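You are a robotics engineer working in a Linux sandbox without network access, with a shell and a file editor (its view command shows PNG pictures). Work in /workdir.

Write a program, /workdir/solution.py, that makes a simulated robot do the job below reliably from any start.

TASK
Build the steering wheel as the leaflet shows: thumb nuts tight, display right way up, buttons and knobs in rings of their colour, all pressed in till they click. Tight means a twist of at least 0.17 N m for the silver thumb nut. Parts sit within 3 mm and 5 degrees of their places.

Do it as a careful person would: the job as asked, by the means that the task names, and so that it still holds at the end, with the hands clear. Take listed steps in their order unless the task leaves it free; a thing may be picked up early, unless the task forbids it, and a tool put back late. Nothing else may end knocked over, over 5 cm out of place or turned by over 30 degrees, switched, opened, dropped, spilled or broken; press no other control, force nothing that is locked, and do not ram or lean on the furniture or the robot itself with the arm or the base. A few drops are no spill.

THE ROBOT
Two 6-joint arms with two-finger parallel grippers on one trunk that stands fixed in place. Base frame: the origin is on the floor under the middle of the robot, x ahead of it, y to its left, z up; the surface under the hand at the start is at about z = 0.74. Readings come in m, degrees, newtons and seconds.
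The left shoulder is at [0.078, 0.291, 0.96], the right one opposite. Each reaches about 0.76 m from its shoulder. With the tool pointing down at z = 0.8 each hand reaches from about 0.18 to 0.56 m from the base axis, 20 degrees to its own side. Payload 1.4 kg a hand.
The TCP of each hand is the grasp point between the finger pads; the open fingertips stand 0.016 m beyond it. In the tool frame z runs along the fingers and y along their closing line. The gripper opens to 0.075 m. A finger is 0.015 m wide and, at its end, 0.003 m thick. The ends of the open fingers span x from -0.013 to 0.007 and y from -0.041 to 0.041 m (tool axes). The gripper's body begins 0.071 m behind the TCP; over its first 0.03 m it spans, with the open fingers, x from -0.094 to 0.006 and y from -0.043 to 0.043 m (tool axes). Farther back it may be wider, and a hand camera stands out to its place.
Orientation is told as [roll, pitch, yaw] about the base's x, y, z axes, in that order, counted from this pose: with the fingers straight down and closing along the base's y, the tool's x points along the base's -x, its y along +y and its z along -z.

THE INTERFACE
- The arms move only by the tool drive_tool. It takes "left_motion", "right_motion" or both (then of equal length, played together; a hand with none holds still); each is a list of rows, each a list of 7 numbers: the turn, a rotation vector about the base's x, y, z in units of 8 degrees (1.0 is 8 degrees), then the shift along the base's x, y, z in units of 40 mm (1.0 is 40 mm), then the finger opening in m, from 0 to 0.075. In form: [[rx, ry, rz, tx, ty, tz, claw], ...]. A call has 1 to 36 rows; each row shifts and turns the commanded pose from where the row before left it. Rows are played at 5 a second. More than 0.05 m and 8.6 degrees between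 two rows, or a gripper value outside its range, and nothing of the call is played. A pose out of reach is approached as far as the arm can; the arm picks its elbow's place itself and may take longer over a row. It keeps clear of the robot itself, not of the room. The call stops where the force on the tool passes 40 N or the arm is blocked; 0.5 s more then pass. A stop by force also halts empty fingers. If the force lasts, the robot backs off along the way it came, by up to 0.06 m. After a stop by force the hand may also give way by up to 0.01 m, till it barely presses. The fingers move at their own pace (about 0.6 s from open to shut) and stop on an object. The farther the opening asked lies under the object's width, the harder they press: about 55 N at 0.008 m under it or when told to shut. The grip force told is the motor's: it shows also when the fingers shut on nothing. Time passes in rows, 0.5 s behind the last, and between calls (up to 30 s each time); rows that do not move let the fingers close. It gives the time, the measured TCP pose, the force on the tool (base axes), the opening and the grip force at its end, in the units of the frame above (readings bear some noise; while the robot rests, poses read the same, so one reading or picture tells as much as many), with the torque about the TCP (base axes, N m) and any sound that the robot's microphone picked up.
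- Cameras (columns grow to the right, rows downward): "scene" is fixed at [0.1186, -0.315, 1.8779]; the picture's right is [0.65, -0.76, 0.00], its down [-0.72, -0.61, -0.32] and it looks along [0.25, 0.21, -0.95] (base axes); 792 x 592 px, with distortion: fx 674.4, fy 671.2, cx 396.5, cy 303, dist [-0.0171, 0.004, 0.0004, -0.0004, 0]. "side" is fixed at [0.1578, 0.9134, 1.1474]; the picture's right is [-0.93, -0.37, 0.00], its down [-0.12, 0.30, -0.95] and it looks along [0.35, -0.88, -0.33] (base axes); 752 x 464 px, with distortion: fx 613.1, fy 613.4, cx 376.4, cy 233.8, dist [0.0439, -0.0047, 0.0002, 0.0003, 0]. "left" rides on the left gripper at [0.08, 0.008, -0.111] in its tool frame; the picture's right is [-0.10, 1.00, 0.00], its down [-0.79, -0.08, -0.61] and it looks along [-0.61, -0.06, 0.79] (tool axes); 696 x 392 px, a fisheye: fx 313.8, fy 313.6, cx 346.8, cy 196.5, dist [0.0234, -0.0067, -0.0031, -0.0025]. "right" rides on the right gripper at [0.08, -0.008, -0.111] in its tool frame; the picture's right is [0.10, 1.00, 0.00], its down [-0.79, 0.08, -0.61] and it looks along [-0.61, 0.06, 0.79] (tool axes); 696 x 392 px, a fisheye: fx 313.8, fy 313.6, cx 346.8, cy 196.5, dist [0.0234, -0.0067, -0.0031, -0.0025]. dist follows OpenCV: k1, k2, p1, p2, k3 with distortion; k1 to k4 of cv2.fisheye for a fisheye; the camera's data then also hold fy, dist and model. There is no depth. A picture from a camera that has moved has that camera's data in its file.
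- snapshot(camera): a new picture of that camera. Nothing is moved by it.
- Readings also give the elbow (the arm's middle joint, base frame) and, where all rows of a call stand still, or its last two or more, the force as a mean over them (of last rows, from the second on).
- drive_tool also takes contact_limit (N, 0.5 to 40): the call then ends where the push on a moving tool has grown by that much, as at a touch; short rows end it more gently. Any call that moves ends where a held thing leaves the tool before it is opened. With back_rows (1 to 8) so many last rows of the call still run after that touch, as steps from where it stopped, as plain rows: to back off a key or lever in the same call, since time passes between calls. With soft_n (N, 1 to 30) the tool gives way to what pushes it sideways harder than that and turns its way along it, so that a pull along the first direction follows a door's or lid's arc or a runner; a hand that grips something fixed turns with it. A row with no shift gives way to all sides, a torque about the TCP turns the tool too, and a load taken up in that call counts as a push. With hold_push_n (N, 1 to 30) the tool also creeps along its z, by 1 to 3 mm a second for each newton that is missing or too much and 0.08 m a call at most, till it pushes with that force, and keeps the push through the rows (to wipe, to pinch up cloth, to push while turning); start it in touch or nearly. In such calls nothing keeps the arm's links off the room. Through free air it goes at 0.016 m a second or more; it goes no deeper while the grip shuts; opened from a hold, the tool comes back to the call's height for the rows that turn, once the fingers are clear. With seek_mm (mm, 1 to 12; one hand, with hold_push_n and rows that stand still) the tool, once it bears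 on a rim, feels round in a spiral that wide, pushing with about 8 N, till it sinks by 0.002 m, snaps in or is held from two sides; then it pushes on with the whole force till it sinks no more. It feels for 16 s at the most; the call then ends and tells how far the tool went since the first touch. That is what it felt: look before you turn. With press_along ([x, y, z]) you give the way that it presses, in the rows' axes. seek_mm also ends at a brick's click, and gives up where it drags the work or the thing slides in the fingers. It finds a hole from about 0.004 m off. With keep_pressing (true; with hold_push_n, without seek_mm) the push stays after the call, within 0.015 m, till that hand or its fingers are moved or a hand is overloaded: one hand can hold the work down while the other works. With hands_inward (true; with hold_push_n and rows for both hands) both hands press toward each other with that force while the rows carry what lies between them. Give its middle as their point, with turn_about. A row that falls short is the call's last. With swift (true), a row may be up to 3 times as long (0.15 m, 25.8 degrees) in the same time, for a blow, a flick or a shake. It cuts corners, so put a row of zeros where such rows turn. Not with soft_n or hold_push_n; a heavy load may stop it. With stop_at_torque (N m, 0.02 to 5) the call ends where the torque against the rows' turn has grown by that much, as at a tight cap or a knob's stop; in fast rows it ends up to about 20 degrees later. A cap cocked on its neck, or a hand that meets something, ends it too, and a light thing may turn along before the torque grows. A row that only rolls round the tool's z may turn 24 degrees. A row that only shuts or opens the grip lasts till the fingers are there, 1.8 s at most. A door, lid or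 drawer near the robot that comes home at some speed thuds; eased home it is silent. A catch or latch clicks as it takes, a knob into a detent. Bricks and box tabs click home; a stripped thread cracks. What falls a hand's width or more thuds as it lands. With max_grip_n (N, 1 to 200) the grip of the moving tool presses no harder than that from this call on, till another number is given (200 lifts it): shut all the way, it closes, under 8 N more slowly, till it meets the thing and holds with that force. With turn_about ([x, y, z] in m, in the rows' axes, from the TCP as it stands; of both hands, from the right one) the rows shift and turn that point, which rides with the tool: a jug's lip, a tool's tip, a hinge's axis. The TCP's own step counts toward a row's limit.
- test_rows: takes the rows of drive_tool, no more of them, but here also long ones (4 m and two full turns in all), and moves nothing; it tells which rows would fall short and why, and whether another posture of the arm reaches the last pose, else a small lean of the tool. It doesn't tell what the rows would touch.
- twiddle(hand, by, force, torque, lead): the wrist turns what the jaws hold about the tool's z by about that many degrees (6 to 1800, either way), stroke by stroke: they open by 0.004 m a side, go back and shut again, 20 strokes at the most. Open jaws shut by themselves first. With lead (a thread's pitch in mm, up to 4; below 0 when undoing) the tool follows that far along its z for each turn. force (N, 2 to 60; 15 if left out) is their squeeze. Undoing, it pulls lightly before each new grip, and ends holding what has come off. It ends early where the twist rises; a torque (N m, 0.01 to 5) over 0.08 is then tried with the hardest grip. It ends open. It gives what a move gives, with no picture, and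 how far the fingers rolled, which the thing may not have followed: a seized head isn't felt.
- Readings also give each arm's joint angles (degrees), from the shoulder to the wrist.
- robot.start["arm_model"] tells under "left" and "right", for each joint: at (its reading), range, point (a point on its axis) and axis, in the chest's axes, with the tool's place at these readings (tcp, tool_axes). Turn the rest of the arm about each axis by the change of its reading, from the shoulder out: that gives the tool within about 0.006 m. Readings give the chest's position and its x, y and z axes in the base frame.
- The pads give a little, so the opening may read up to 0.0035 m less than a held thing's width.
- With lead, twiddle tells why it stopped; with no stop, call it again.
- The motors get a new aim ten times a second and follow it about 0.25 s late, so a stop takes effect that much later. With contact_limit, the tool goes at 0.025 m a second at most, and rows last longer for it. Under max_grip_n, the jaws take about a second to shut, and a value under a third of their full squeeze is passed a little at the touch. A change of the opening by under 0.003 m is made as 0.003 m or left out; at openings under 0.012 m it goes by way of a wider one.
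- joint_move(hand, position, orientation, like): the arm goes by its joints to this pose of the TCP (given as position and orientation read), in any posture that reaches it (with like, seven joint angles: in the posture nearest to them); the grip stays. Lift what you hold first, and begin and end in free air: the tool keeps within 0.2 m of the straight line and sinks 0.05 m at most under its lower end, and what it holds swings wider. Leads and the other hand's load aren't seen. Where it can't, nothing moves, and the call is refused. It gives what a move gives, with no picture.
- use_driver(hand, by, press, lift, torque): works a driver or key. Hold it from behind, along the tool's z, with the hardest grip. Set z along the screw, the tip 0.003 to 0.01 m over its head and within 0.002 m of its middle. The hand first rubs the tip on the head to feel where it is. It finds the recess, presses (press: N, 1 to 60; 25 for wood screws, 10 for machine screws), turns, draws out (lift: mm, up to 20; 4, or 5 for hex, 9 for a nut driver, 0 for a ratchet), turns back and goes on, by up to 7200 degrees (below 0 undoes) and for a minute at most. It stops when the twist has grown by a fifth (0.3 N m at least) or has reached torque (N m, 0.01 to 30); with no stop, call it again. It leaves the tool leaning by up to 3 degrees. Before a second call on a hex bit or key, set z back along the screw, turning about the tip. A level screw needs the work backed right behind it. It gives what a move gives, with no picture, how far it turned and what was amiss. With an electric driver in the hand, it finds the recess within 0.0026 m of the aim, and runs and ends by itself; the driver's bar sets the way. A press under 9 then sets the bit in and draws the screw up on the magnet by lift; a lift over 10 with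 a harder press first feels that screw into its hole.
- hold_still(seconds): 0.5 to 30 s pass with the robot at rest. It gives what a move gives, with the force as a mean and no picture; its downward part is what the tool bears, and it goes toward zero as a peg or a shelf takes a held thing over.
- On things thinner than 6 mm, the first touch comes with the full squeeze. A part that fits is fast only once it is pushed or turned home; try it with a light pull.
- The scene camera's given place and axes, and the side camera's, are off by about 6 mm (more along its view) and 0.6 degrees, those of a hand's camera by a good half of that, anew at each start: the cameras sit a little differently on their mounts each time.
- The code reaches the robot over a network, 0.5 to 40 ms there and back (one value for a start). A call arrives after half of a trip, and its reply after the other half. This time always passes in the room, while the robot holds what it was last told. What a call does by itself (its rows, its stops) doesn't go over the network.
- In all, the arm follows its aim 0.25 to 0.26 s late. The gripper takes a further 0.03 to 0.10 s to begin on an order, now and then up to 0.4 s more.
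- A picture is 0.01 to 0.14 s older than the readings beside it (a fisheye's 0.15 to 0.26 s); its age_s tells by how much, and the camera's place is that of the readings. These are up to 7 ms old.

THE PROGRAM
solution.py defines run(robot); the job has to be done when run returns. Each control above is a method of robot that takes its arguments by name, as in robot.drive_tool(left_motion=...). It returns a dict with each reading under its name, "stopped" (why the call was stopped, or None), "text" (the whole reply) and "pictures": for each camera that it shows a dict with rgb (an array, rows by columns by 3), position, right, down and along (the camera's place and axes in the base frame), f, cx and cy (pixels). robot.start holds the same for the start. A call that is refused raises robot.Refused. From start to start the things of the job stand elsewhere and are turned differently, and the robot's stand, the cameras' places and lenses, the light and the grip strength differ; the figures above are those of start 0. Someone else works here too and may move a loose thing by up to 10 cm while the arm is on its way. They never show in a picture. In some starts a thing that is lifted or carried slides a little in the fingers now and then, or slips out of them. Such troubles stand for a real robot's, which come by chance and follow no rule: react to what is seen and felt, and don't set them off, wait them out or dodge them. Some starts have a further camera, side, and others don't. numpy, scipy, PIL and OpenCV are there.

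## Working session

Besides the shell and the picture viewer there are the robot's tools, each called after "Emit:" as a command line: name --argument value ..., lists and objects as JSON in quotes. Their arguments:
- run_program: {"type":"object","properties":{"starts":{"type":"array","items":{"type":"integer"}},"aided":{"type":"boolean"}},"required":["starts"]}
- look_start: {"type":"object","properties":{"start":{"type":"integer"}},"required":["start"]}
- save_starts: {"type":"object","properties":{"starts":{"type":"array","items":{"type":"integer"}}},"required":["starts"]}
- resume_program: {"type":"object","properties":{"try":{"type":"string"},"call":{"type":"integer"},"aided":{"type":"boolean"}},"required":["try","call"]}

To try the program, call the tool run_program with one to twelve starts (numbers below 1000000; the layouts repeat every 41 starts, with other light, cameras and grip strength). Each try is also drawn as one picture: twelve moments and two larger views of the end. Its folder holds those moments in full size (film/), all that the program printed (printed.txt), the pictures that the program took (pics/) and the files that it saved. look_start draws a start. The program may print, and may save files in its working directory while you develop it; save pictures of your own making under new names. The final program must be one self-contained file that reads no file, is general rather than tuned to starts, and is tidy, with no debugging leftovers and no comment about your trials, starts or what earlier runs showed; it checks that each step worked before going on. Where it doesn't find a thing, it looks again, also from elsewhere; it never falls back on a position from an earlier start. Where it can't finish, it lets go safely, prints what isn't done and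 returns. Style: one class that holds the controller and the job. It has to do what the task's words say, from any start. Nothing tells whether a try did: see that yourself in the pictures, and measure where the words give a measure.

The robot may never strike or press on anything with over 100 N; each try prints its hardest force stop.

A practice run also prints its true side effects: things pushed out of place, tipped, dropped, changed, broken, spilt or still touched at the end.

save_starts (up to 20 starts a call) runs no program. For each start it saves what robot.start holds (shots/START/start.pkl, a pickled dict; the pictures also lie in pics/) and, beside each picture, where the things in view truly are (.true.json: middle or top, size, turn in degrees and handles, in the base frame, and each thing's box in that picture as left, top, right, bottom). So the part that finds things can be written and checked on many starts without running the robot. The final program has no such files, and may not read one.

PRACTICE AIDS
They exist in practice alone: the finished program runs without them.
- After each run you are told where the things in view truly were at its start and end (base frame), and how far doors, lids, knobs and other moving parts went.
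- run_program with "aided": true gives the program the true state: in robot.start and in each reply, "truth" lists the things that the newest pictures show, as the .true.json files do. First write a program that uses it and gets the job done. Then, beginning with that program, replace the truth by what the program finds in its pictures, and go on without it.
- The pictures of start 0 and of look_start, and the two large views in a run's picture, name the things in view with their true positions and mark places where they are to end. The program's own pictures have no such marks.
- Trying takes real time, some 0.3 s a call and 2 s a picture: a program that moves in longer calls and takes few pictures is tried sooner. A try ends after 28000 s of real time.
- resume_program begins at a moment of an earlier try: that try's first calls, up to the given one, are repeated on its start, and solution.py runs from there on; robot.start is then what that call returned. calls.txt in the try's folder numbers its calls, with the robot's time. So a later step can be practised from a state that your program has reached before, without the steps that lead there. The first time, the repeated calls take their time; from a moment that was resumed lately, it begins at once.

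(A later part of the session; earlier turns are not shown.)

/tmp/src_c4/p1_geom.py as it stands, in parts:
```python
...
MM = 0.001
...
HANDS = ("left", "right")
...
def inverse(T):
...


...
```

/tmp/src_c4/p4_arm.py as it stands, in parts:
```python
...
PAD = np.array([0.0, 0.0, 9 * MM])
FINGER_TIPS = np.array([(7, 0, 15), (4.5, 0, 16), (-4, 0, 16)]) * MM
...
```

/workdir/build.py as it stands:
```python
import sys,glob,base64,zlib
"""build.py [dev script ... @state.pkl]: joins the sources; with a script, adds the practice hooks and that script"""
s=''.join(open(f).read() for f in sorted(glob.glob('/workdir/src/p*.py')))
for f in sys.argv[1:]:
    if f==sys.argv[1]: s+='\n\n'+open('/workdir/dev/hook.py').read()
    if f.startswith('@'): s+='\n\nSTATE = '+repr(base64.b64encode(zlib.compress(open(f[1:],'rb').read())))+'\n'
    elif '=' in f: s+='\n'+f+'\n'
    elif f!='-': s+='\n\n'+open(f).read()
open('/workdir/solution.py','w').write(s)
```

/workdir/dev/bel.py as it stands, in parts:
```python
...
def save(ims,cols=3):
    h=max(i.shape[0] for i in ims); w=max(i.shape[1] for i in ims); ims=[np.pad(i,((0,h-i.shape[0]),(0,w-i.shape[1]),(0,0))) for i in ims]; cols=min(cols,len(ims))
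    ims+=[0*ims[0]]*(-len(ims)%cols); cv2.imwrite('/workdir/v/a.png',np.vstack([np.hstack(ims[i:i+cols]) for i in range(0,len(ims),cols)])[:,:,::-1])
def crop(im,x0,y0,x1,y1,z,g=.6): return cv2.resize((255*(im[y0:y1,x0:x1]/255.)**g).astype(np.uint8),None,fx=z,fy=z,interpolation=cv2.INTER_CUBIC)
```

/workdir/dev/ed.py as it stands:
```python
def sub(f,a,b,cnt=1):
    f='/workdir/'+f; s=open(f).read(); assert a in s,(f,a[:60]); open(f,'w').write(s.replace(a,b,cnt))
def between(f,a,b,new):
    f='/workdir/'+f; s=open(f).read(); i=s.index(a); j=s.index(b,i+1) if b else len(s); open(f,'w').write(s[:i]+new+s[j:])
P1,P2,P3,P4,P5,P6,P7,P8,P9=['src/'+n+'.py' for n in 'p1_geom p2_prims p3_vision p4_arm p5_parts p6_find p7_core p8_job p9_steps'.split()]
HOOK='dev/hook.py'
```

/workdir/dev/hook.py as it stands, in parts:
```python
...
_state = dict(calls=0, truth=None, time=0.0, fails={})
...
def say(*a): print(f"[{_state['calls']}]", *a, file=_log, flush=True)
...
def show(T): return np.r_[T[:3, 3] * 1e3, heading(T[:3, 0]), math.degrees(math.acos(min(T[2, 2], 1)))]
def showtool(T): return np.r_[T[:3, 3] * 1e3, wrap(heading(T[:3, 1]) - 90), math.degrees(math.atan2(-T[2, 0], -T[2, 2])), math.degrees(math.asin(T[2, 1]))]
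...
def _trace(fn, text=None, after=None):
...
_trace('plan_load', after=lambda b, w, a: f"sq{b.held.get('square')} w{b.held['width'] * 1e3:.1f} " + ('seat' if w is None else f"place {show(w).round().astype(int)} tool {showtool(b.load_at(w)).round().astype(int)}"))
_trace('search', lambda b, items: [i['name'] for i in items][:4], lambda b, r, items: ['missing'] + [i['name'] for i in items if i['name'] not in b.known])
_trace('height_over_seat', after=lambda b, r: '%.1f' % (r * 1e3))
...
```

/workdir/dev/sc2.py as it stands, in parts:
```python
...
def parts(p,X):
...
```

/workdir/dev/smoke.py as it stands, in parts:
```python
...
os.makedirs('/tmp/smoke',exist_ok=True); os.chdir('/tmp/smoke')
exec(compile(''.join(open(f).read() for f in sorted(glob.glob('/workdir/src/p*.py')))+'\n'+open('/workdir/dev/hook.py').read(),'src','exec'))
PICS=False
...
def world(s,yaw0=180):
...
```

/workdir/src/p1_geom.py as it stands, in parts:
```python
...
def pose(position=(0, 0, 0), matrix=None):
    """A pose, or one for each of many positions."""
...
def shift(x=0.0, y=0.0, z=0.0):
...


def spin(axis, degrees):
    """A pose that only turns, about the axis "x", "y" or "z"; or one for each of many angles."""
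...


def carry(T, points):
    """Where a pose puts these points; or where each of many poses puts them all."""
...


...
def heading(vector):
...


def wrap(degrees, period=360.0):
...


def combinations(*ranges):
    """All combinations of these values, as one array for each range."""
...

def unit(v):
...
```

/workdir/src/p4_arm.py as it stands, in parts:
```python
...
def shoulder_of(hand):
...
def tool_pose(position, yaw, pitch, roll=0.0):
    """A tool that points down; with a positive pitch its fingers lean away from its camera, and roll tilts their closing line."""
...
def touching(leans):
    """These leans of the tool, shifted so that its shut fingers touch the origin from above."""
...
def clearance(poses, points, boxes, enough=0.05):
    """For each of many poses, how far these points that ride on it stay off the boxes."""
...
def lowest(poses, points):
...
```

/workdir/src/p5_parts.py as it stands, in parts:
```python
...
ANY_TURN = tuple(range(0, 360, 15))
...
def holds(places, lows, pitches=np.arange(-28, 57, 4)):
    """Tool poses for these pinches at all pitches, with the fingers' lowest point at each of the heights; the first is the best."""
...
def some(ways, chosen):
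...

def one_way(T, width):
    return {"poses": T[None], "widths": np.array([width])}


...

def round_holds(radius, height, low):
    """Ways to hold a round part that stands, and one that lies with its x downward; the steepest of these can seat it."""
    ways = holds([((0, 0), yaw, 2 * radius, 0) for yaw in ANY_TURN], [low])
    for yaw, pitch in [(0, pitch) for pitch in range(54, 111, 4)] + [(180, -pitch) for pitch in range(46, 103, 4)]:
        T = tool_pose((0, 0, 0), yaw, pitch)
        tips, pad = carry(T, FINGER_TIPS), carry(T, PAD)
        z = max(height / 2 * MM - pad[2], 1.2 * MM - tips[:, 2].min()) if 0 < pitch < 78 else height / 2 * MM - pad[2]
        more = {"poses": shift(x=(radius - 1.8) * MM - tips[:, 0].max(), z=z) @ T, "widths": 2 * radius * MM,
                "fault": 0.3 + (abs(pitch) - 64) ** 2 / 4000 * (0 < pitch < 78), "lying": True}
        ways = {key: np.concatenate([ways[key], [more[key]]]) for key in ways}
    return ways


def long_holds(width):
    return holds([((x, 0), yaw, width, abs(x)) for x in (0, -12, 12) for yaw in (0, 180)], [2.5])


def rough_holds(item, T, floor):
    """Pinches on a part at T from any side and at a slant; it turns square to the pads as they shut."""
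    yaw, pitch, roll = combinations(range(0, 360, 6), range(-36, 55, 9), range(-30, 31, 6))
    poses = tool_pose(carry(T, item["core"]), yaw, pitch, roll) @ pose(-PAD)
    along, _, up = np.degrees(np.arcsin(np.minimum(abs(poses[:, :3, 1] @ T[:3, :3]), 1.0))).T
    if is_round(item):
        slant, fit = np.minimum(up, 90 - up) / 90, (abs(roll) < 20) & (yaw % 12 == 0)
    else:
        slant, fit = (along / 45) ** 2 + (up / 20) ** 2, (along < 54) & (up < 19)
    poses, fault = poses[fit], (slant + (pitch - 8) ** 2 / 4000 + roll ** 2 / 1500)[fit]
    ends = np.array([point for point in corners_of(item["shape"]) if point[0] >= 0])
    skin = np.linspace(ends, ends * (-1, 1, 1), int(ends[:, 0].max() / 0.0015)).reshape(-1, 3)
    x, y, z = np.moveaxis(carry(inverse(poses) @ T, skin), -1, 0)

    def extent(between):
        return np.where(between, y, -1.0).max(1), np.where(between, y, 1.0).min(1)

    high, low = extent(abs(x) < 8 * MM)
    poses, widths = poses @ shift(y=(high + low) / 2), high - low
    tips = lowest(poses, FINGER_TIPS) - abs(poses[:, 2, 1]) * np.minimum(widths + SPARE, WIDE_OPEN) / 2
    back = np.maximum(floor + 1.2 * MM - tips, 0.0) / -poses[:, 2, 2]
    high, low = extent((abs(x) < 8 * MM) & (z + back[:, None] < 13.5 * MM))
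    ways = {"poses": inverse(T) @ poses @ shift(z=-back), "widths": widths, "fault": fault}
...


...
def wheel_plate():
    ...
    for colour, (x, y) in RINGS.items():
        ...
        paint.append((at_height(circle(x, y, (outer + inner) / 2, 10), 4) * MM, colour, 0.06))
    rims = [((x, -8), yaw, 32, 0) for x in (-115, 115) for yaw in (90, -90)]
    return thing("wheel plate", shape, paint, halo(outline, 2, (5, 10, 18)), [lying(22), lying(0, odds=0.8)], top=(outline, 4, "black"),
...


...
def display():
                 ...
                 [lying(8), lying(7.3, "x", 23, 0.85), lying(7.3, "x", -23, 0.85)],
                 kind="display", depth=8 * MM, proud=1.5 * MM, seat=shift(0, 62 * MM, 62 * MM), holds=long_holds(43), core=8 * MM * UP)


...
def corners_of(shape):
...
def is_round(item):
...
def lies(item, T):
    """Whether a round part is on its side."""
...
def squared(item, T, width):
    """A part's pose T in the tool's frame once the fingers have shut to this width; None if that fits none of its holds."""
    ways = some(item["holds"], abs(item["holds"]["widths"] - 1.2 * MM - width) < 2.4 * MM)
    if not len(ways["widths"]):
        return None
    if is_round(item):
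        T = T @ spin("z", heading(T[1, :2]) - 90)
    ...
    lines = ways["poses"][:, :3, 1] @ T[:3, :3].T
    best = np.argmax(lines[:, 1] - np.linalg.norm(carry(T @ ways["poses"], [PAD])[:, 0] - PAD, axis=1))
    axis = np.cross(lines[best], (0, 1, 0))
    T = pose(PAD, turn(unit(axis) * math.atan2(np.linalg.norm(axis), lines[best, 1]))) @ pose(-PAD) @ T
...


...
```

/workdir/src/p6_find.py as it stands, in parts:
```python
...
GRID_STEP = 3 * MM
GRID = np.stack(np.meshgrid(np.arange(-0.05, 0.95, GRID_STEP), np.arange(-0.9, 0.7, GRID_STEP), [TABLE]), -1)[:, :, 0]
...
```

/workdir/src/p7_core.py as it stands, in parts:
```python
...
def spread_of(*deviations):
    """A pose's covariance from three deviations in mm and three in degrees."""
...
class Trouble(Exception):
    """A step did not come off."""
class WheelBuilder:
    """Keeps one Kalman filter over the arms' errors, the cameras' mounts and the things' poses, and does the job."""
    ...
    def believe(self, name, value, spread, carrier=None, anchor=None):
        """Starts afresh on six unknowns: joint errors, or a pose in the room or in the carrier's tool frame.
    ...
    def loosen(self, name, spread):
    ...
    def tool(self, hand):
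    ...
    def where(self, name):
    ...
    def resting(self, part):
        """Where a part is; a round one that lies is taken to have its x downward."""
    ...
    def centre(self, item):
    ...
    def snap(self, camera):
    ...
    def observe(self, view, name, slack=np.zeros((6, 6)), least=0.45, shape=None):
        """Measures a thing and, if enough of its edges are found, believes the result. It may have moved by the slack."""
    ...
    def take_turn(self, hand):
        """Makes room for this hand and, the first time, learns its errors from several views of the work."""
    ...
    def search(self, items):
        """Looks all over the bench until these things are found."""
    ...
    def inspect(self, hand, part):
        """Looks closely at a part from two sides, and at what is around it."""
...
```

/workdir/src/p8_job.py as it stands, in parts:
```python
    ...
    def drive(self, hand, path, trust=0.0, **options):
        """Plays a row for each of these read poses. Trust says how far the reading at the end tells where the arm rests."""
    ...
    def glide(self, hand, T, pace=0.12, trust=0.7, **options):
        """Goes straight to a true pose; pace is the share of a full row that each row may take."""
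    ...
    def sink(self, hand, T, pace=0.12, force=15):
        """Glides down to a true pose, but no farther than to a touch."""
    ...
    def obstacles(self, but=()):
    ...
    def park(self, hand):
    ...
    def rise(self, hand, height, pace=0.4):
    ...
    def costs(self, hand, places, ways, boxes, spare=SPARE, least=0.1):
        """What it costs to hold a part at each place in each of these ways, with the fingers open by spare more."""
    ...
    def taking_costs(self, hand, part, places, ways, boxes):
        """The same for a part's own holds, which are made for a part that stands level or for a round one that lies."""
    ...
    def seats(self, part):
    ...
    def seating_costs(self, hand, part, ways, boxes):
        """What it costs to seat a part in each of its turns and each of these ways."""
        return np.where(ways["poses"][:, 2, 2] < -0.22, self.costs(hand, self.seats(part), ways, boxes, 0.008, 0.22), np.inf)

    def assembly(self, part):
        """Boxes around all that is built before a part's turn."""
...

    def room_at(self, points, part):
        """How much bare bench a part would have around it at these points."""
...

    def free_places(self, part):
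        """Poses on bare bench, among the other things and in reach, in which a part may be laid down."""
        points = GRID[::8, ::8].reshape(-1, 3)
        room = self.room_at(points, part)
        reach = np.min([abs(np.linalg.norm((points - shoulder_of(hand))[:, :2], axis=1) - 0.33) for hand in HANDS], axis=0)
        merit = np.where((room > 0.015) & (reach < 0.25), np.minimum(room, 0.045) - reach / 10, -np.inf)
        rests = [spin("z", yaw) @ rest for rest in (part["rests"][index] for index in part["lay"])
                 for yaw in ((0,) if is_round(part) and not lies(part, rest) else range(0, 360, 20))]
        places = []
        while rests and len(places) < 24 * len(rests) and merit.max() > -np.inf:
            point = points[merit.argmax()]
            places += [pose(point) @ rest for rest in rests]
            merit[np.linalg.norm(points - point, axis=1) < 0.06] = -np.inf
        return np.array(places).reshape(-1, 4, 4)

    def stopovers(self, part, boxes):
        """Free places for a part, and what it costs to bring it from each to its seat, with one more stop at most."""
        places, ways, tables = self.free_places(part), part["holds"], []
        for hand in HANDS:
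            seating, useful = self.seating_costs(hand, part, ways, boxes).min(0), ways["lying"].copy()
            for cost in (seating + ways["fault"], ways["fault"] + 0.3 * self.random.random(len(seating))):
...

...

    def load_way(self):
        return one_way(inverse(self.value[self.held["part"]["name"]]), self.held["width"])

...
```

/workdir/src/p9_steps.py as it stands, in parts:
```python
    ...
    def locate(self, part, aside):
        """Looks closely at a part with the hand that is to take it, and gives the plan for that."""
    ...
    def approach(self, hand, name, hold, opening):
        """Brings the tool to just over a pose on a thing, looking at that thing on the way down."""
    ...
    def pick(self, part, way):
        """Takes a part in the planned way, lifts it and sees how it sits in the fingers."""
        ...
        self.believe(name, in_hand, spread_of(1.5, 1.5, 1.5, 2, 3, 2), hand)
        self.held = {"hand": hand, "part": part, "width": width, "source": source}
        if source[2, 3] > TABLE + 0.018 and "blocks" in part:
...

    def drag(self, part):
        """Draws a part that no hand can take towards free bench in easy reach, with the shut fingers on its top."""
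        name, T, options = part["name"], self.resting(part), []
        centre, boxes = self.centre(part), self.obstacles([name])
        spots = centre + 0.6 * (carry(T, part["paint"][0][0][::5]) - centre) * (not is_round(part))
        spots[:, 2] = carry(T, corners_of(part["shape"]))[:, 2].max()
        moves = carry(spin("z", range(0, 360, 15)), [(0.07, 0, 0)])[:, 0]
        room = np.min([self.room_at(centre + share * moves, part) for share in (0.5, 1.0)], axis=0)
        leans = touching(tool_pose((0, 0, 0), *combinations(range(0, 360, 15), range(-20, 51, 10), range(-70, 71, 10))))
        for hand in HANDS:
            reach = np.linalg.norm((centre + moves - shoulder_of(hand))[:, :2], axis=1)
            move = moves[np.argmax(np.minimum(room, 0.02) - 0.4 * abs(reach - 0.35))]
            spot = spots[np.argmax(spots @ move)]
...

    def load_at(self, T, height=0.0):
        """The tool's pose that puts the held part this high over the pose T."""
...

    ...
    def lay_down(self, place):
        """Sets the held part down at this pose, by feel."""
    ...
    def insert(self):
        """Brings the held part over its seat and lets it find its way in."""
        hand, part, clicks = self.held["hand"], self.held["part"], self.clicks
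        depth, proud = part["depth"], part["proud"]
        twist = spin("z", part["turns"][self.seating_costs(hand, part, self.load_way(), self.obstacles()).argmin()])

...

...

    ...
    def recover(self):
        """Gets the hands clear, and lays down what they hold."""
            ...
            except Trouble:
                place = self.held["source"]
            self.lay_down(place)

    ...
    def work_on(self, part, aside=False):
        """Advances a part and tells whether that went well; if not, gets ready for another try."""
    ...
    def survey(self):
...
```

```bash
cd /workdir && python - <<'E'
import sys; sys.path.insert(0,'dev')
from ed import *
sub(P5,'((x, -8), yaw, 32, 0)','((x, -8), yaw, 29.5, 0)')
sub(P5,'def rough_holds(','''def leaning_holds(width, height, overlap=3.8):
    """Pinches from the foot of a block's near side to its far upper edge, for a hand that leans to reach far."""
    roll, yaw, pitch = combinations(range(4, 23, 2), (0, 180), range(-28, 57, 4))
    cos, sin = np.cos(np.radians(roll)), np.sin(np.radians(roll))
    foot = np.minimum((height * cos - width * sin - overlap) / cos, 2.5)
    near, far = np.maximum(foot, 0) * sin - width / 2 * cos, width / 2 * cos + height * sin
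    poses = spin("x", roll) @ shift(0, (near + far) / 2 * MM, (width / 2 * sin + foot * cos) * MM) @ touching(tool_pose((0, 0, 0), yaw, pitch))
    return {"poses": poses, "widths": (far - near) * MM, "fault": 0.2 + (roll / 25) ** 2 + (pitch - 8) ** 2 / 8000, "lying": np.zeros(len(roll), bool)}


def joined(*tables):
    return {key: np.concatenate([ways[key] for ways in tables]) for key in tables[0]}


def rough_holds(''')
sub(P5,'holds=long_holds(43), core','\n                 holds=joined(long_holds(44), leaning_holds(44, 16)), core')
sub(P5,'62 * MM), \n','62 * MM),\n')
between(P5,'def round_holds(','def long_holds(','''def round_holds(radius, height, low):
    """Ways to hold a round part that stands, and one that lies with its x downward; the steepest of these can seat it."""
    yaw, pitch = np.array([(0, pitch) for pitch in range(54, 111, 4)] + [(180, -pitch) for pitch in range(46, 103, 4)]).T
    leans, steep = tool_pose((0, 0, 0), yaw, pitch), (0 < pitch) & (pitch < 78)
    tips, z = carry(leans, FINGER_TIPS), height / 2 * MM - carry(leans, [PAD])[:, 0, 2]
    z = np.where(steep, np.maximum(z, 1.2 * MM - tips[..., 2].min(1)), z)
    on_its_side = {"poses": shift((radius - 1.8) * MM - tips[..., 0].max(1), 0, z) @ leans, "widths": np.full(len(z), 2 * radius * MM),
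                   "fault": 0.3 + steep * (pitch - 64) ** 2 / 4000, "lying": np.ones(len(z), bool)}
    return joined(holds([((0, 0), yaw, 2 * radius, 0) for yaw in ANY_TURN], [low]), on_its_side)


''')
sub(P5,'''    ways = some(item["holds"], abs(item["holds"]["widths"] - 1.2 * MM - width) < 2.4 * MM)
    if not len(ways["widths"]):
        return None
''','''    ways = item["holds"]
    misfit = abs(ways["widths"] - 1 * MM - width)
    if misfit.min() > 2 * MM:
        return None
''')
sub(P5,'''    best = np.argmax(lines[:, 1] - np.linalg.norm(carry(T @ ways["poses"], [PAD])[:, 0] - PAD, axis=1))
''','''    apart = np.linalg.norm(carry(T @ ways["poses"], [PAD])[:, 0] - PAD, axis=1)
    best = np.argmin(np.arccos(np.clip(lines[:, 1], -1, 1)) + 10 * apart + 0.25 * (misfit / MM) ** 2)
''')
sub(P5,'def one_way(','''def overhang(poses):
    """How far the fingertips of these holds reach under the part's lower face."""
    return np.maximum(-lowest(poses, FINGER_TIPS) + abs(poses[:, 2, 1]) * 0.022, 0.0)


def one_way(''')
between(P5,'def overhang(','def one_way(','''def overhang(ways):
    """How far the fingertips of these holds reach under the part's lower face."""
    return np.maximum(abs(ways["poses"][:, 2, 1]) * ways["widths"] / 2 - lowest(ways["poses"], FINGER_TIPS), 0.0)


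''')
sub(P8,'''        return np.where(ways["poses"][:, 2, 2] < -0.22, self.costs(hand, self.seats(part), ways, boxes, 0.008, 0.22), np.inf)''',
'''        raised = {**ways, "poses": shift(z=overhang(ways)) @ ways["poses"]}
        engages = (ways["poses"][:, 2, 2] < -0.22) & (overhang(ways) < part["depth"] - 1.5 * MM)
        return np.where(engages, self.costs(hand, self.seats(part), raised, boxes, 0.008, 0.22), np.inf)''')
sub(P9,'depth, proud = part["depth"], part["proud"]','depth, proud = part["depth"], max(part["proud"], overhang(self.load_way())[0] * (part["kind"] != "plate"))')
E
cat > dev/e9.py <<'E'
def run(robot):
    b = WheelBuilder(robot); b.survey()
    def stuck(p):
        T = b.resting(p)
        return min(b.taking_costs(h, p, T[None], p['holds'], b.obstacles([p['name']])).min() for h in HANDS) > 1.7
    for p in b.parts[1:]:
        n = p['name']
        for k in range(4):
            if n not in b.known or not stuck(p): break
            b.work_on(p, True)
            if n in b.known and not stuck(p):
                try: b.locate(p, True)
                except Trouble as e: say('lost', e)
        if k: print(n, k, 'steps', 'STUCK' if n not in b.known or stuck(p) else 'free')
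    p = b.things['display']; n = 'display'; rng = np.random.default_rng(int(b.where('jig')[0, 3] * 1e5))
    tests = [(20, 0, 48), (16, 0, 48), (16, 6, 48), (12, 10, 48), (10, 0, 40), (20, 4, 48), (6, 0, 32), (22, 0, 48)]
    for k in rng.permutation(len(tests))[:2]:
        rho, alpha, theta = tests[k]
        try:
            if n not in b.known: b.search([p])
            if np.min([np.linalg.norm((b.where(n)[:3, 3] - shoulder_of(h))[:2]) for h in HANDS]) > .47 or b.where(n)[2, 3] > .7505: b.work_on(p, True)
            b.locate(p, True)
            L = leaning_holds(44, 16); r_, y_, p_ = combinations(range(4, 23, 2), (0, 180), range(-28, 57, 4)); L = some(L, (r_ == rho) & (p_ == theta))
            sg = np.sign(L['poses'][:, 0, 2]); L['poses'] = spin('z', alpha * sg) @ L['poses']
            L = joined(L, {**L, 'poses': spin('z', 180) @ L['poses']}); T = b.resting(p)
            c = {h: b.costs(h, T[None], L, b.obstacles([n]))[0] for h in HANDS}; h = min(HANDS, key=lambda h: c[h].min())
            if c[h].min() == np.inf or T[2, 2] < .97: print('infeasible', tests[k], show(T)); continue
            way = {**some(L, c[h].argmin()), 'hand': h}
            if h in b.parked: b.take_turn(h); b.inspect(h, p)
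            say('==== TEST', tests[k]); b.pick(p, way); out = []
            for i in range(3):
                b.loosen(n, spread_of(1, .3, 1, 3, 2, 3)); b.observe(b.snap(h), n); W = b.where(n)
                t = [t for t in _state['truth'] if 'display' in t['name']][0]
                out.append('w%.1f true y%.0f t%.0f bel y%.0f t%.0f' % (b.reading[h + '_grip_width'] * 1e3, wrap(t['yaw'] - heading(T[:3, 0])), t['tilt'], wrap(heading(W[:3, 0]) - heading(T[:3, 0])), show(W)[4]))
                b.drive(h, [b.aim[h]] * 36); b.rise(h, .02 * (-1) ** i); 
            print(tests[k], 'w%.1f' % (way['widths'] * 1e3), ' | '.join(out)); b.lay_down(b.held['source'])
        except Trouble as e: print('trouble', tests[k], e); b.recover()
    for h in HANDS: b.park(h)
E
timeout 500 python dev/smoke.py 2 16;  grep -h "====\|plan\|TROUBLE\|BEYOND\|drag" /tmp/smoke/log16.txt | cut -c1-170 | tail -22; python build.py dev/e9.py
```

```text
The steering wheel is built.
2 robot time 1731 calls 638 cpu 15
Stopped: the right grip could not be fitted.
Not done: right grip.
16 robot time 2032 calls 1374 cpu 24
[1327]   plan -> None
[1327]   drag 
[1333] ==== right grip  t1920
[1333]   plan -> None
[1335]   plan -> None
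[1335]   drag 
[1341] ==== right grip  t1940
[1341]   plan -> None
[1343]   plan -> None
[1343]   drag 
[1349] ==== right grip  t1963
[1349]   plan -> None
[1351]   plan -> None
[1351]   drag 
[1357] ==== right grip  t1984
[1357]   plan -> None
[1359]   plan -> None
[1359]   drag 
[1365] ==== right grip  t2006
[1365]   plan -> None
[1367]   plan -> None
[1367]   drag 
```

```bash
cd /workdir && grep -h "====\|plan\|TROUBLE\|BEYOND\|drag" /tmp/smoke/log16.txt | cut -c1-170 | head -50; ls shots/16/pics
```

```text
[638] ==== left grip aside t1731
[638]   plan -> None
[647]   plan -> None
[647]   drag 
[653] ==== left grip aside t37
[653]   plan -> None
[655]   plan -> None
[655]   drag 
[661] ==== left grip aside t60
[661]   plan -> None
[663]   plan -> None
[663]   drag 
[669] ==== left grip aside t83
[669]   plan -> left cost 4.08 tool [733 174 766  18  45 -18] rel pitch 48 w32.6 ROUGH 8 -18
[671]   plan -> left cost 4.08 tool [733 174 766  18  45 -18] rel pitch 48 w32.6 ROUGH 8 -18
[677]   plan_load -> sqTrue w27.0 place [502 348 748   0   0] tool [494 348 766   0  44   0]
[682] ==== right grip aside t108
[682]   plan -> None
[691]   plan -> None
[691]   drag 
[697] ==== right grip aside t149
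[697]   plan -> None
[699]   plan -> None
[699]   drag 
[705] ==== right grip aside t171
[705]   plan -> None
[707]   plan -> None
[707]   drag 
[713] ==== right grip aside t194
[713]   plan -> None
[715]   plan -> None
[715]   drag 
[721] ==== paddle bar  t214
[721]   plan -> left cost 0.34 tool [433 451 776 -31  20   0] rel pitch 20 w20.0 seat
[724]   plan -> left cost 0.34 tool [433 451 776 -31  20   0] rel pitch 20 w20.0 seat
[730]   plan_load -> sqTrue w19.0 seat
[738] ==== spacer  t252
[738]   plan -> right cost 1.00 tool [ 428 -152  761   69    8    0] rel pitch 8 w61.6 relay
[741]   plan -> right cost 1.00 tool [ 428 -152  761   69    8    0] rel pitch 8 w61.6 relay
[747]   plan_load -> sqTrue w60.6 place [ 454 -132  740  -80    0] tool [ 448 -122  761  -27    8    0]
[752] ==== spacer  t288
[752]   plan -> left cost 0.17 tool [ 446 -121  762  -27   28    0] rel pitch 28 w61.6 seat
[755]   plan -> left cost 0.17 tool [ 446 -121  762  -27   28    0] rel pitch 28 w61.6 seat
[761]   plan_load -> sqTrue w60.6 seat
[769] ==== wheel plate  t328
[769]   plan -> left cost 0.42 tool [634 425 776  -8  28   0] rel pitch 28 w29.5 seat
[771]   plan -> left cost 0.42 tool [634 425 776  -8  28   0] rel pitch 28 w29.5 seat
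[777]   plan_load -> sqTrue w28.5 seat
[785] ==== clamp plate  t360
[785]   plan -> right cost 0.75 tool [ 407 -357  759  -23   40    0] rel pitch 40 w61.6 seat
000_left.json
000_left.png
000_left.true.json
000_right.json
000_right.png
000_right.true.json
000_scene.json
000_scene.png
000_scene.true.json
000_side.json
000_side.png
000_side.true.json
```

View /workdir/shots/16/pics/000_scene.png

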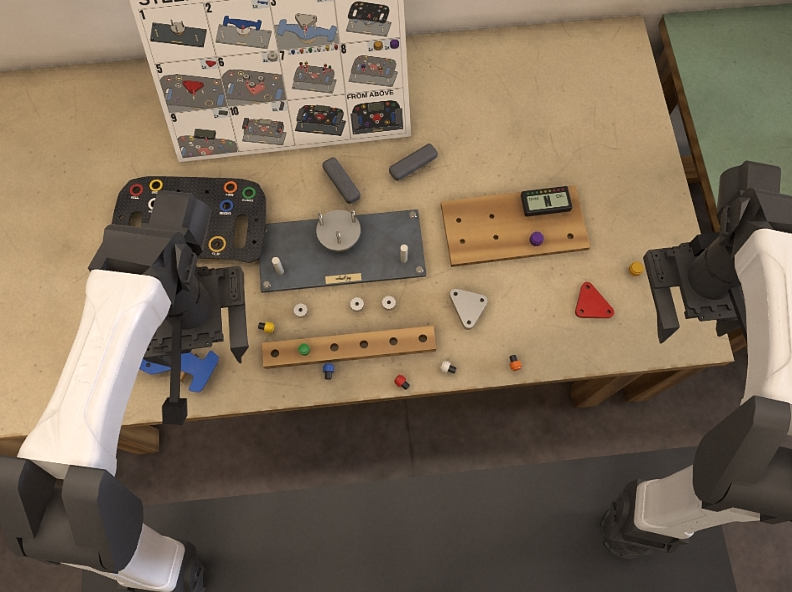

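```bash
cd /workdir && python - <<'E'
import sys; sys.path.insert(0,'dev')
from ed import *
between(P9,'    def drag(self','    def load_at(','''    def drag(self, part):
        """Draws a part that no hand can take into easier reach, with the shut fingers on its top."""
        name, T = part["name"], self.resting(part)
        hand, start, move, end = self.plan_drag(part)
        self.take_turn(hand)
        above = self.approach(hand, name, inverse(T) @ start, 0.0)
        self.sink(hand, above(-0.005), 0.08, 4)
        self.glide(hand, pose(move) @ self.tool(hand), 0.1, 1.0, hold_push_n=3, press_along=[0, 0, -1])
        self.rise(hand, 0.04)
        self.believe(name, end, spread_of(20, 20, 3, 5, 5, 20))

''')
sub(P8,'    def load_way(self):','''    def plan_drag(self, part):
        """The hand, its first pose and its way for dragging a part, and where that part will end as it trails behind."""
        T, boxes, corners = self.resting(part), self.obstacles([part["name"]]), corners_of(part["shape"])
        top, long = np.r_[self.centre(part)[:2], carry(T, corners)[:, 2].max()], "core" in part and not is_round(part)
        drags, options = [], []
        for angle, length, sign in itertools.product(range(0, 360, 15), (0.03, 0.05, 0.07), (1, -1)[:1 + long]):
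            move = carry(spin("z", angle), (length, 0, 0))
            lead = sign * unit(T[:3, 0] * (1, 1, 0)) * 0.028 if long else unit(move) * 0.5 * max(corners[:, 0].max() - 0.012, 0.0)
            tail, path = top - lead, []
            for spot in np.linspace(top + lead, top + lead + move, 8):
                tail = spot - unit(spot - tail) * 2 * np.linalg.norm(lead)
                path.append(pose(spot) @ spin("z", long * (heading(spot - tail) - heading(lead))) @ pose(-top - lead) @ T)
            gaps = clearance(np.array(path), corners, boxes, 0.004)
            if gaps.min() >= gaps[0] and unit(lead) @ unit(move) > -0.4:
                for hand in HANDS:
                    out = (path[-1][:3, 3] - shoulder_of(hand)) * (1, 1, 0)
                    effort = abs(np.linalg.norm(out) - 0.35) + 0.07 * long * abs(unit(out) @ path[-1][:3, 1])
                    drags.append((effort + 0.01 * self.random.random(), hand, top + lead, move, path[-1]))
        leans = touching(tool_pose((0, 0, 0), *combinations(range(0, 360, 15), range(-20, 51, 10), range(-70, 71, 10))))
        for effort, hand, spot, move, end in sorted(drags, key=lambda drag: drag[0])[:16]:
            costs = self.costs(hand, pose([spot, spot + move]), {"poses": leans, "widths": np.zeros(len(leans))}, boxes, 0.0)
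            costs = costs.max(0) + leans[:, 2, 2]
            options.append((costs.min() + 30 * effort, hand, pose(spot) @ leans[costs.argmin()], move, end))
        best = min(options, key=lambda option: option[0], default=[np.inf])
        if best[0] == np.inf:
            raise Trouble(f"no hand reaches the {part['name']}")
        return best[1:]

    def load_way(self):''')
sub(HOOK,"_trace('search'","_trace('plan_drag', after=lambda b, r, p: f\"{r[0]} tool {showtool(r[1]).round().astype(int)} move {r[2] * 1e3} from {show(b.resting(p)).round().astype(int)} to {show(r[3]).round().astype(int)}\")\n_trace('search'")
E
timeout 500 python dev/smoke.py 16 11 13;  for s in 16 11 13; do grep -h "aside\|ROUGH\|TROUBLE\|BEYOND\|plan_drag" /tmp/smoke/log$s.txt | cut -c1-170 | head -22; done; python build.py dev/e9.py
```

```text
The steering wheel is built.
16 robot time 1765 calls 646 cpu 16
Trying again: the left grip is held askew.
Trying again: the left grip is held askew.
Trying again: the left grip is held askew.
Trying again: the display is held askew.
Trying again: the display is held askew.
Trying again: the display is held askew.
Trying again: the display is held askew.
GIVE UP display
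Trying again: no hand reaches the left grip.
GIVE UP left grip
The steering wheel is built.
11 robot time 1660 calls 1276 cpu 18
Trying again: the right grip is held askew.
Trying again: the right grip is held askew.
Trying again: the right grip is held askew.
Trying again: the right grip is held askew.
GIVE UP right grip
The steering wheel is built.
13 robot time 1454 calls 1869 cpu 22
[0] ==== left grip aside t0
[9]   plan_drag -> left tool [672  28 783  60   0 -40] move [-12.9  48.3   0. ] from [704  35 748  26   0] to [692  61 748 -21   0]
[15] ==== left grip aside t37
[28] ==== right grip aside t65
[37]   plan_drag -> right tool [707 -74 783 120   0 -40] move [-49.5 -49.5   0. ] from [728 -95 748 119   0] to [ 693 -118  748 -178    0]
[43] ==== right grip aside t106
[413]   plan -> left cost 2.08 tool [435 188 759 -12   9   0] rel pitch 89 w26.3 ROUGH -0 -83
[416]   plan -> left cost 2.08 tool [435 188 759 -12   9   0] rel pitch 89 w26.3 ROUGH -0 -83
[574]   plan -> right cost 2.45 tool [ 609 -309  774   96    9   -6] rel pitch 11 w45.3 ROUGH 4 -6
[576]   plan -> right cost 2.45 tool [ 609 -309  774   96    9   -6] rel pitch 11 w45.3 ROUGH 4 -6
[646] ==== gold knob aside t1765
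[655]   plan_drag -> right tool [ 730 -503  776  -90   10   50] move [-67.6  18.1   0. ] from [ 742 -501  748   78    0] to [ 674 -483  748   78    0]
[661] ==== left grip aside t40
[663]   plan_drag -> right tool [677 -62 783 120  10 -40] move [-43.3 -25.    0. ] from [686 -31 748 -90   0] to [ 658  -61  748 -123    0]
[669] ==== left grip aside t64
[669]   plan -> right cost 3.02 tool [653 -64 765  54  36 -12] rel pitch 38 w29.7 ROUGH -3 -12
[671]   plan -> right cost 3.02 tool [653 -64 765  54  36 -12] rel pitch 38 w29.7 ROUGH -3 -12
[677] TROUBLE in plan_load the left grip is held askew
[678] TROUBLE in plan_load the left grip is held askew
[679] BEYOND [ 18.1  83.5 -71.3  51.1  21.7 -33.7]
[679] BEYOND [ 18.1  83.8 -72.3  50.9  21.7 -33.7]
[679] BEYOND [ 18.1  84.2 -73.4  50.9  21.7 -33.7]
[679] BEYOND [ 18.1  84.7 -74.6  51.2  21.7 -33.7]
[679] BEYOND [ 18.1  85.4 -76.2  51.8  21.7 -33.7]
[679] BEYOND [ 18.1  85.4 -76.2  51.8  21.7 -33.7]
[680] BEYOND [ 18.1  85.1 -75.4  51.3  21.7 -33.7]
[680] BEYOND [ 18.1  85.1 -74.8  50.7  21.7 -33.7]
[680] BEYOND [ 18.1  85.2 -74.6  50.4  21.7 -33.7]
[680] BEYOND [ 18.1  85.4 -74.5  50.1  21.7 -33.7]
[680] BEYOND [ 18.1  85.7 -74.6  49.9  21.7 -33.7]
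[680] BEYOND [ 18.1  86.1 -74.8  49.8  21.7 -33.7]
[680] BEYOND [ 18.1  86.4 -75.2  49.8  21.7 -33.7]
[1276] ==== clamp plate aside t1660
[1285]   plan_drag -> right tool [ 717 -564  761 -120    0   50] move [-60.6  35.    0. ] from [ 737 -575  740   84    0] to [ 676 -540  740   84    0]
[1291] ==== left grip aside t42
[1293]   plan_drag -> right tool [ 562 -775  784   15   30  -40] move [-35.   60.6   0. ] from [ 595 -784  748   -1    0] to [ 553 -741  748  -40    0]
[1299] ==== right grip aside t65
[1299]   plan -> right cost 2.22 tool [ 663 -268  765   30   36    0] rel pitch 36 w28.6 ROUGH 1 0
[1301]   plan -> right cost 2.22 tool [ 663 -268  765   30   36    0] rel pitch 36 w28.6 ROUGH 1 0
[1307] TROUBLE in plan_load the right grip is held askew
[1308] TROUBLE in plan_load the right grip is held askew
[1313] ==== right grip aside t94
[1313]   plan -> right cost 2.22 tool [ 663 -268  765   30   36    0] rel pitch 36 w28.6 ROUGH 1 0
[1315]   plan -> right cost 2.22 tool [ 663 -268  765   30   36    0] rel pitch 36 w28.6 ROUGH 1 0
[1321] TROUBLE in plan_load the right grip is held askew
[1322] TROUBLE in plan_load the right grip is held askew
[1327] ==== right grip aside t120
[1327]   plan -> right cost 2.22 tool [ 663 -268  765   30   36    0] rel pitch 36 w28.6 ROUGH 1 0
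[1329]   plan -> right cost 2.22 tool [ 663 -268  765   30   36    0] rel pitch 36 w28.6 ROUGH 1 0
[1335] TROUBLE in plan_load the right grip is held askew
[1336] TROUBLE in plan_load the right grip is held askew
[1341] ==== right grip aside t146
[1341]   plan -> right cost 2.22 tool [ 663 -268  765   30   36    0] rel pitch 36 w28.6 ROUGH 1 0
[1343]   plan -> right cost 2.22 tool [ 663 -268  765   30   36    0] rel pitch 36 w28.6 ROUGH 1 0
```

```bash
cd /workdir && cat > dev/t5.py <<'E'
import sys; sys.path.insert(0,'/workdir/dev')
from smoke import *
ims=[]
for s in range(41):
    b=world(s); b.survey(); p=b.things['left grip']; n=[len(b.free_places(b.things[k]))//18 for k in ('left grip','red button')]
    print(s,int(b.bare.sum()*9e-2),n,end=' | ')
    if s in (11,13,16,0):
        im=np.repeat(b.bare[...,None],3,2).astype(np.uint8)*120
        for k in b.known:
            P=carry(b.where(k),corners_of(b.things[k]['shape'])); cv2.polylines(im,[cv2.convexHull(((P-GRID[0,0])[:,:2]/GRID_STEP).astype(np.int32))],True,(0,255,255))
        ims.append(im)
cv2.imwrite('/workdir/v/a.png',np.hstack(ims))
E
python dev/t5.py
```

```text
0 5177 [4, 24] | 1 4045 [2, 13] | 2 4639 [2, 16] | 3 4390 [0, 19] | 4 4551 [1, 13] | 5 4703 [1, 22] | 6 4977 [2, 24] | 7 4372 [0, 12] | 8 5058 [8, 24] | 9 5628 [4, 20] | 10 4819 [3, 17] | 11 4553 [0, 13] | 12 4695 [2, 18] | 13 5115 [0, 15] | 14 4803 [5, 23] | 15 4713 [1, 18] | 16 4562 [3, 16] | 17 5015 [4, 24] | 18 4259 [0, 10] | 19 4715 [1, 16] | 20 4041 [1, 20] | 21 4704 [2, 23] | 22 4698 [4, 20] | 23 4430 [1, 19] | 24 4545 [5, 24] | 25 4599 [2, 19] | 26 4758 [2, 16] | 27 4914 [4, 23] | 28 4258 [1, 11] | 29 4317 [1, 14] | 30 4573 [2, 13] | 31 4730 [1, 18] | 32 5099 [0, 19] | 33 4544 [3, 15] | 34 4855 [1, 23] | 35 4672 [0, 17] | 36 5059 [3,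 24] | 37 4633 [4, 24] | 38 5147 [2, 18] | 39 3861 [1, 15] | 40 5030 [1, 18] | 
```

```bash
cd /workdir && python - <<'E'
import sys; sys.path.insert(0,'dev')
from ed import *
between(P8,'    def room_at(','    def stopovers(','''    def free_places(self, part):
        """Poses on bare bench, among the other things and in reach, in which a part may be laid down."""
        points, corners = GRID[::6, ::6].reshape(-1, 3), corners_of(part["shape"])
        size = np.linalg.norm(corners[:, :2], axis=1).max()
        boxes = self.obstacles([part["name"]]) + self.assembly(self.parts[-1]) + ROBOT_BOXES
        room = cv2.distanceTransform(self.bare.astype(np.uint8), cv2.DIST_L2, 5)[::6, ::6].ravel() * GRID_STEP
        room = np.minimum(room, clearance(pose(points), np.zeros((1, 3)), boxes, 0.2))
        reach = np.min([abs(np.linalg.norm((points - shoulder_of(hand))[:, :2], axis=1) - 0.33) for hand in HANDS], axis=0)
        merit = np.where((room > 0.022 + 0.3 * size) & (reach < 0.25), np.minimum(room - size, 0.045) - reach / 10, -np.inf)
        rests = [spin("z", yaw) @ rest for rest in (part["rests"][index] for index in part["lay"])
                 for yaw in ((0,) if is_round(part) and not lies(part, rest) else range(0, 360, 20))]
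        places = []
        while len(places) < 24 * len(rests) and merit.max() > -np.inf:
            point = points[merit.argmax()]
            places += [pose(point) @ rest for rest in rests]
            merit[np.linalg.norm(points - point, axis=1) < 0.055] = -np.inf
        places = np.array(places).reshape(-1, 4, 4)
        return places[clearance(places, np.concatenate([corners, corners / 2]), boxes) > 0.014]

''')
sub(P9,'''self.held = {"hand": hand, "part": part, "width": width, "source": source}''','''self.held = {"hand": hand, "part": part, "width": width, "taken at": self.tool(hand), "square": False}''')
sub(P9,'''                place = self.held["source"]''','''                place = self.held["taken at"] @ self.value[self.held["part"]["name"]]''')
sub('dev/e9.py',"b.lay_down(b.held['source'])","b.lay_down(T)")
E
timeout 500 python dev/smoke.py 11 13 35;  for s in 11 13; do grep -h "aside\|ROUGH\|TROUBLE\|BEYOND\|plan_drag" /tmp/smoke/log$s.txt | cut -c1-170 | head -12; done; python build.py dev/e9.py
```

```text
The steering wheel is built.
11 robot time 1592 calls 591 cpu 18
The steering wheel is built.
13 robot time 1408 calls 1158 cpu 24
The steering wheel is built.
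35 robot time 1637 calls 1748 cpu 12
[0] ==== gold knob aside t0
[9]   plan_drag -> right tool [ 730 -503  776  -90   10   50] move [-67.6  18.1   0. ] from [ 742 -501  748   78    0] to [ 674 -483  748   78    0]
[15] ==== left grip aside t40
[17]   plan_drag -> right tool [677 -62 783 120  10 -40] move [-43.3 -25.    0. ] from [686 -31 748 -90   0] to [ 658  -61  748 -123    0]
[23] ==== left grip aside t64
[340]   plan -> right cost 2.20 tool [342 -38 762  12  18  -6] rel pitch 98 w26.8 ROUGH 6 -79
[342]   plan -> right cost 2.20 tool [342 -38 762  12  18  -6] rel pitch 98 w26.8 ROUGH 6 -79
[591] ==== clamp plate aside t1592
[600]   plan_drag -> right tool [ 717 -564  761 -120    0   50] move [-60.6  35.    0. ] from [ 737 -575  740   84    0] to [ 676 -540  740   84    0]
[606] ==== left grip aside t42
[608]   plan_drag -> right tool [ 562 -775  784   15   30  -40] move [-35.   60.6   0. ] from [ 595 -784  748   -1    0] to [ 553 -741  748  -40    0]
[614] ==== right grip aside t65
```

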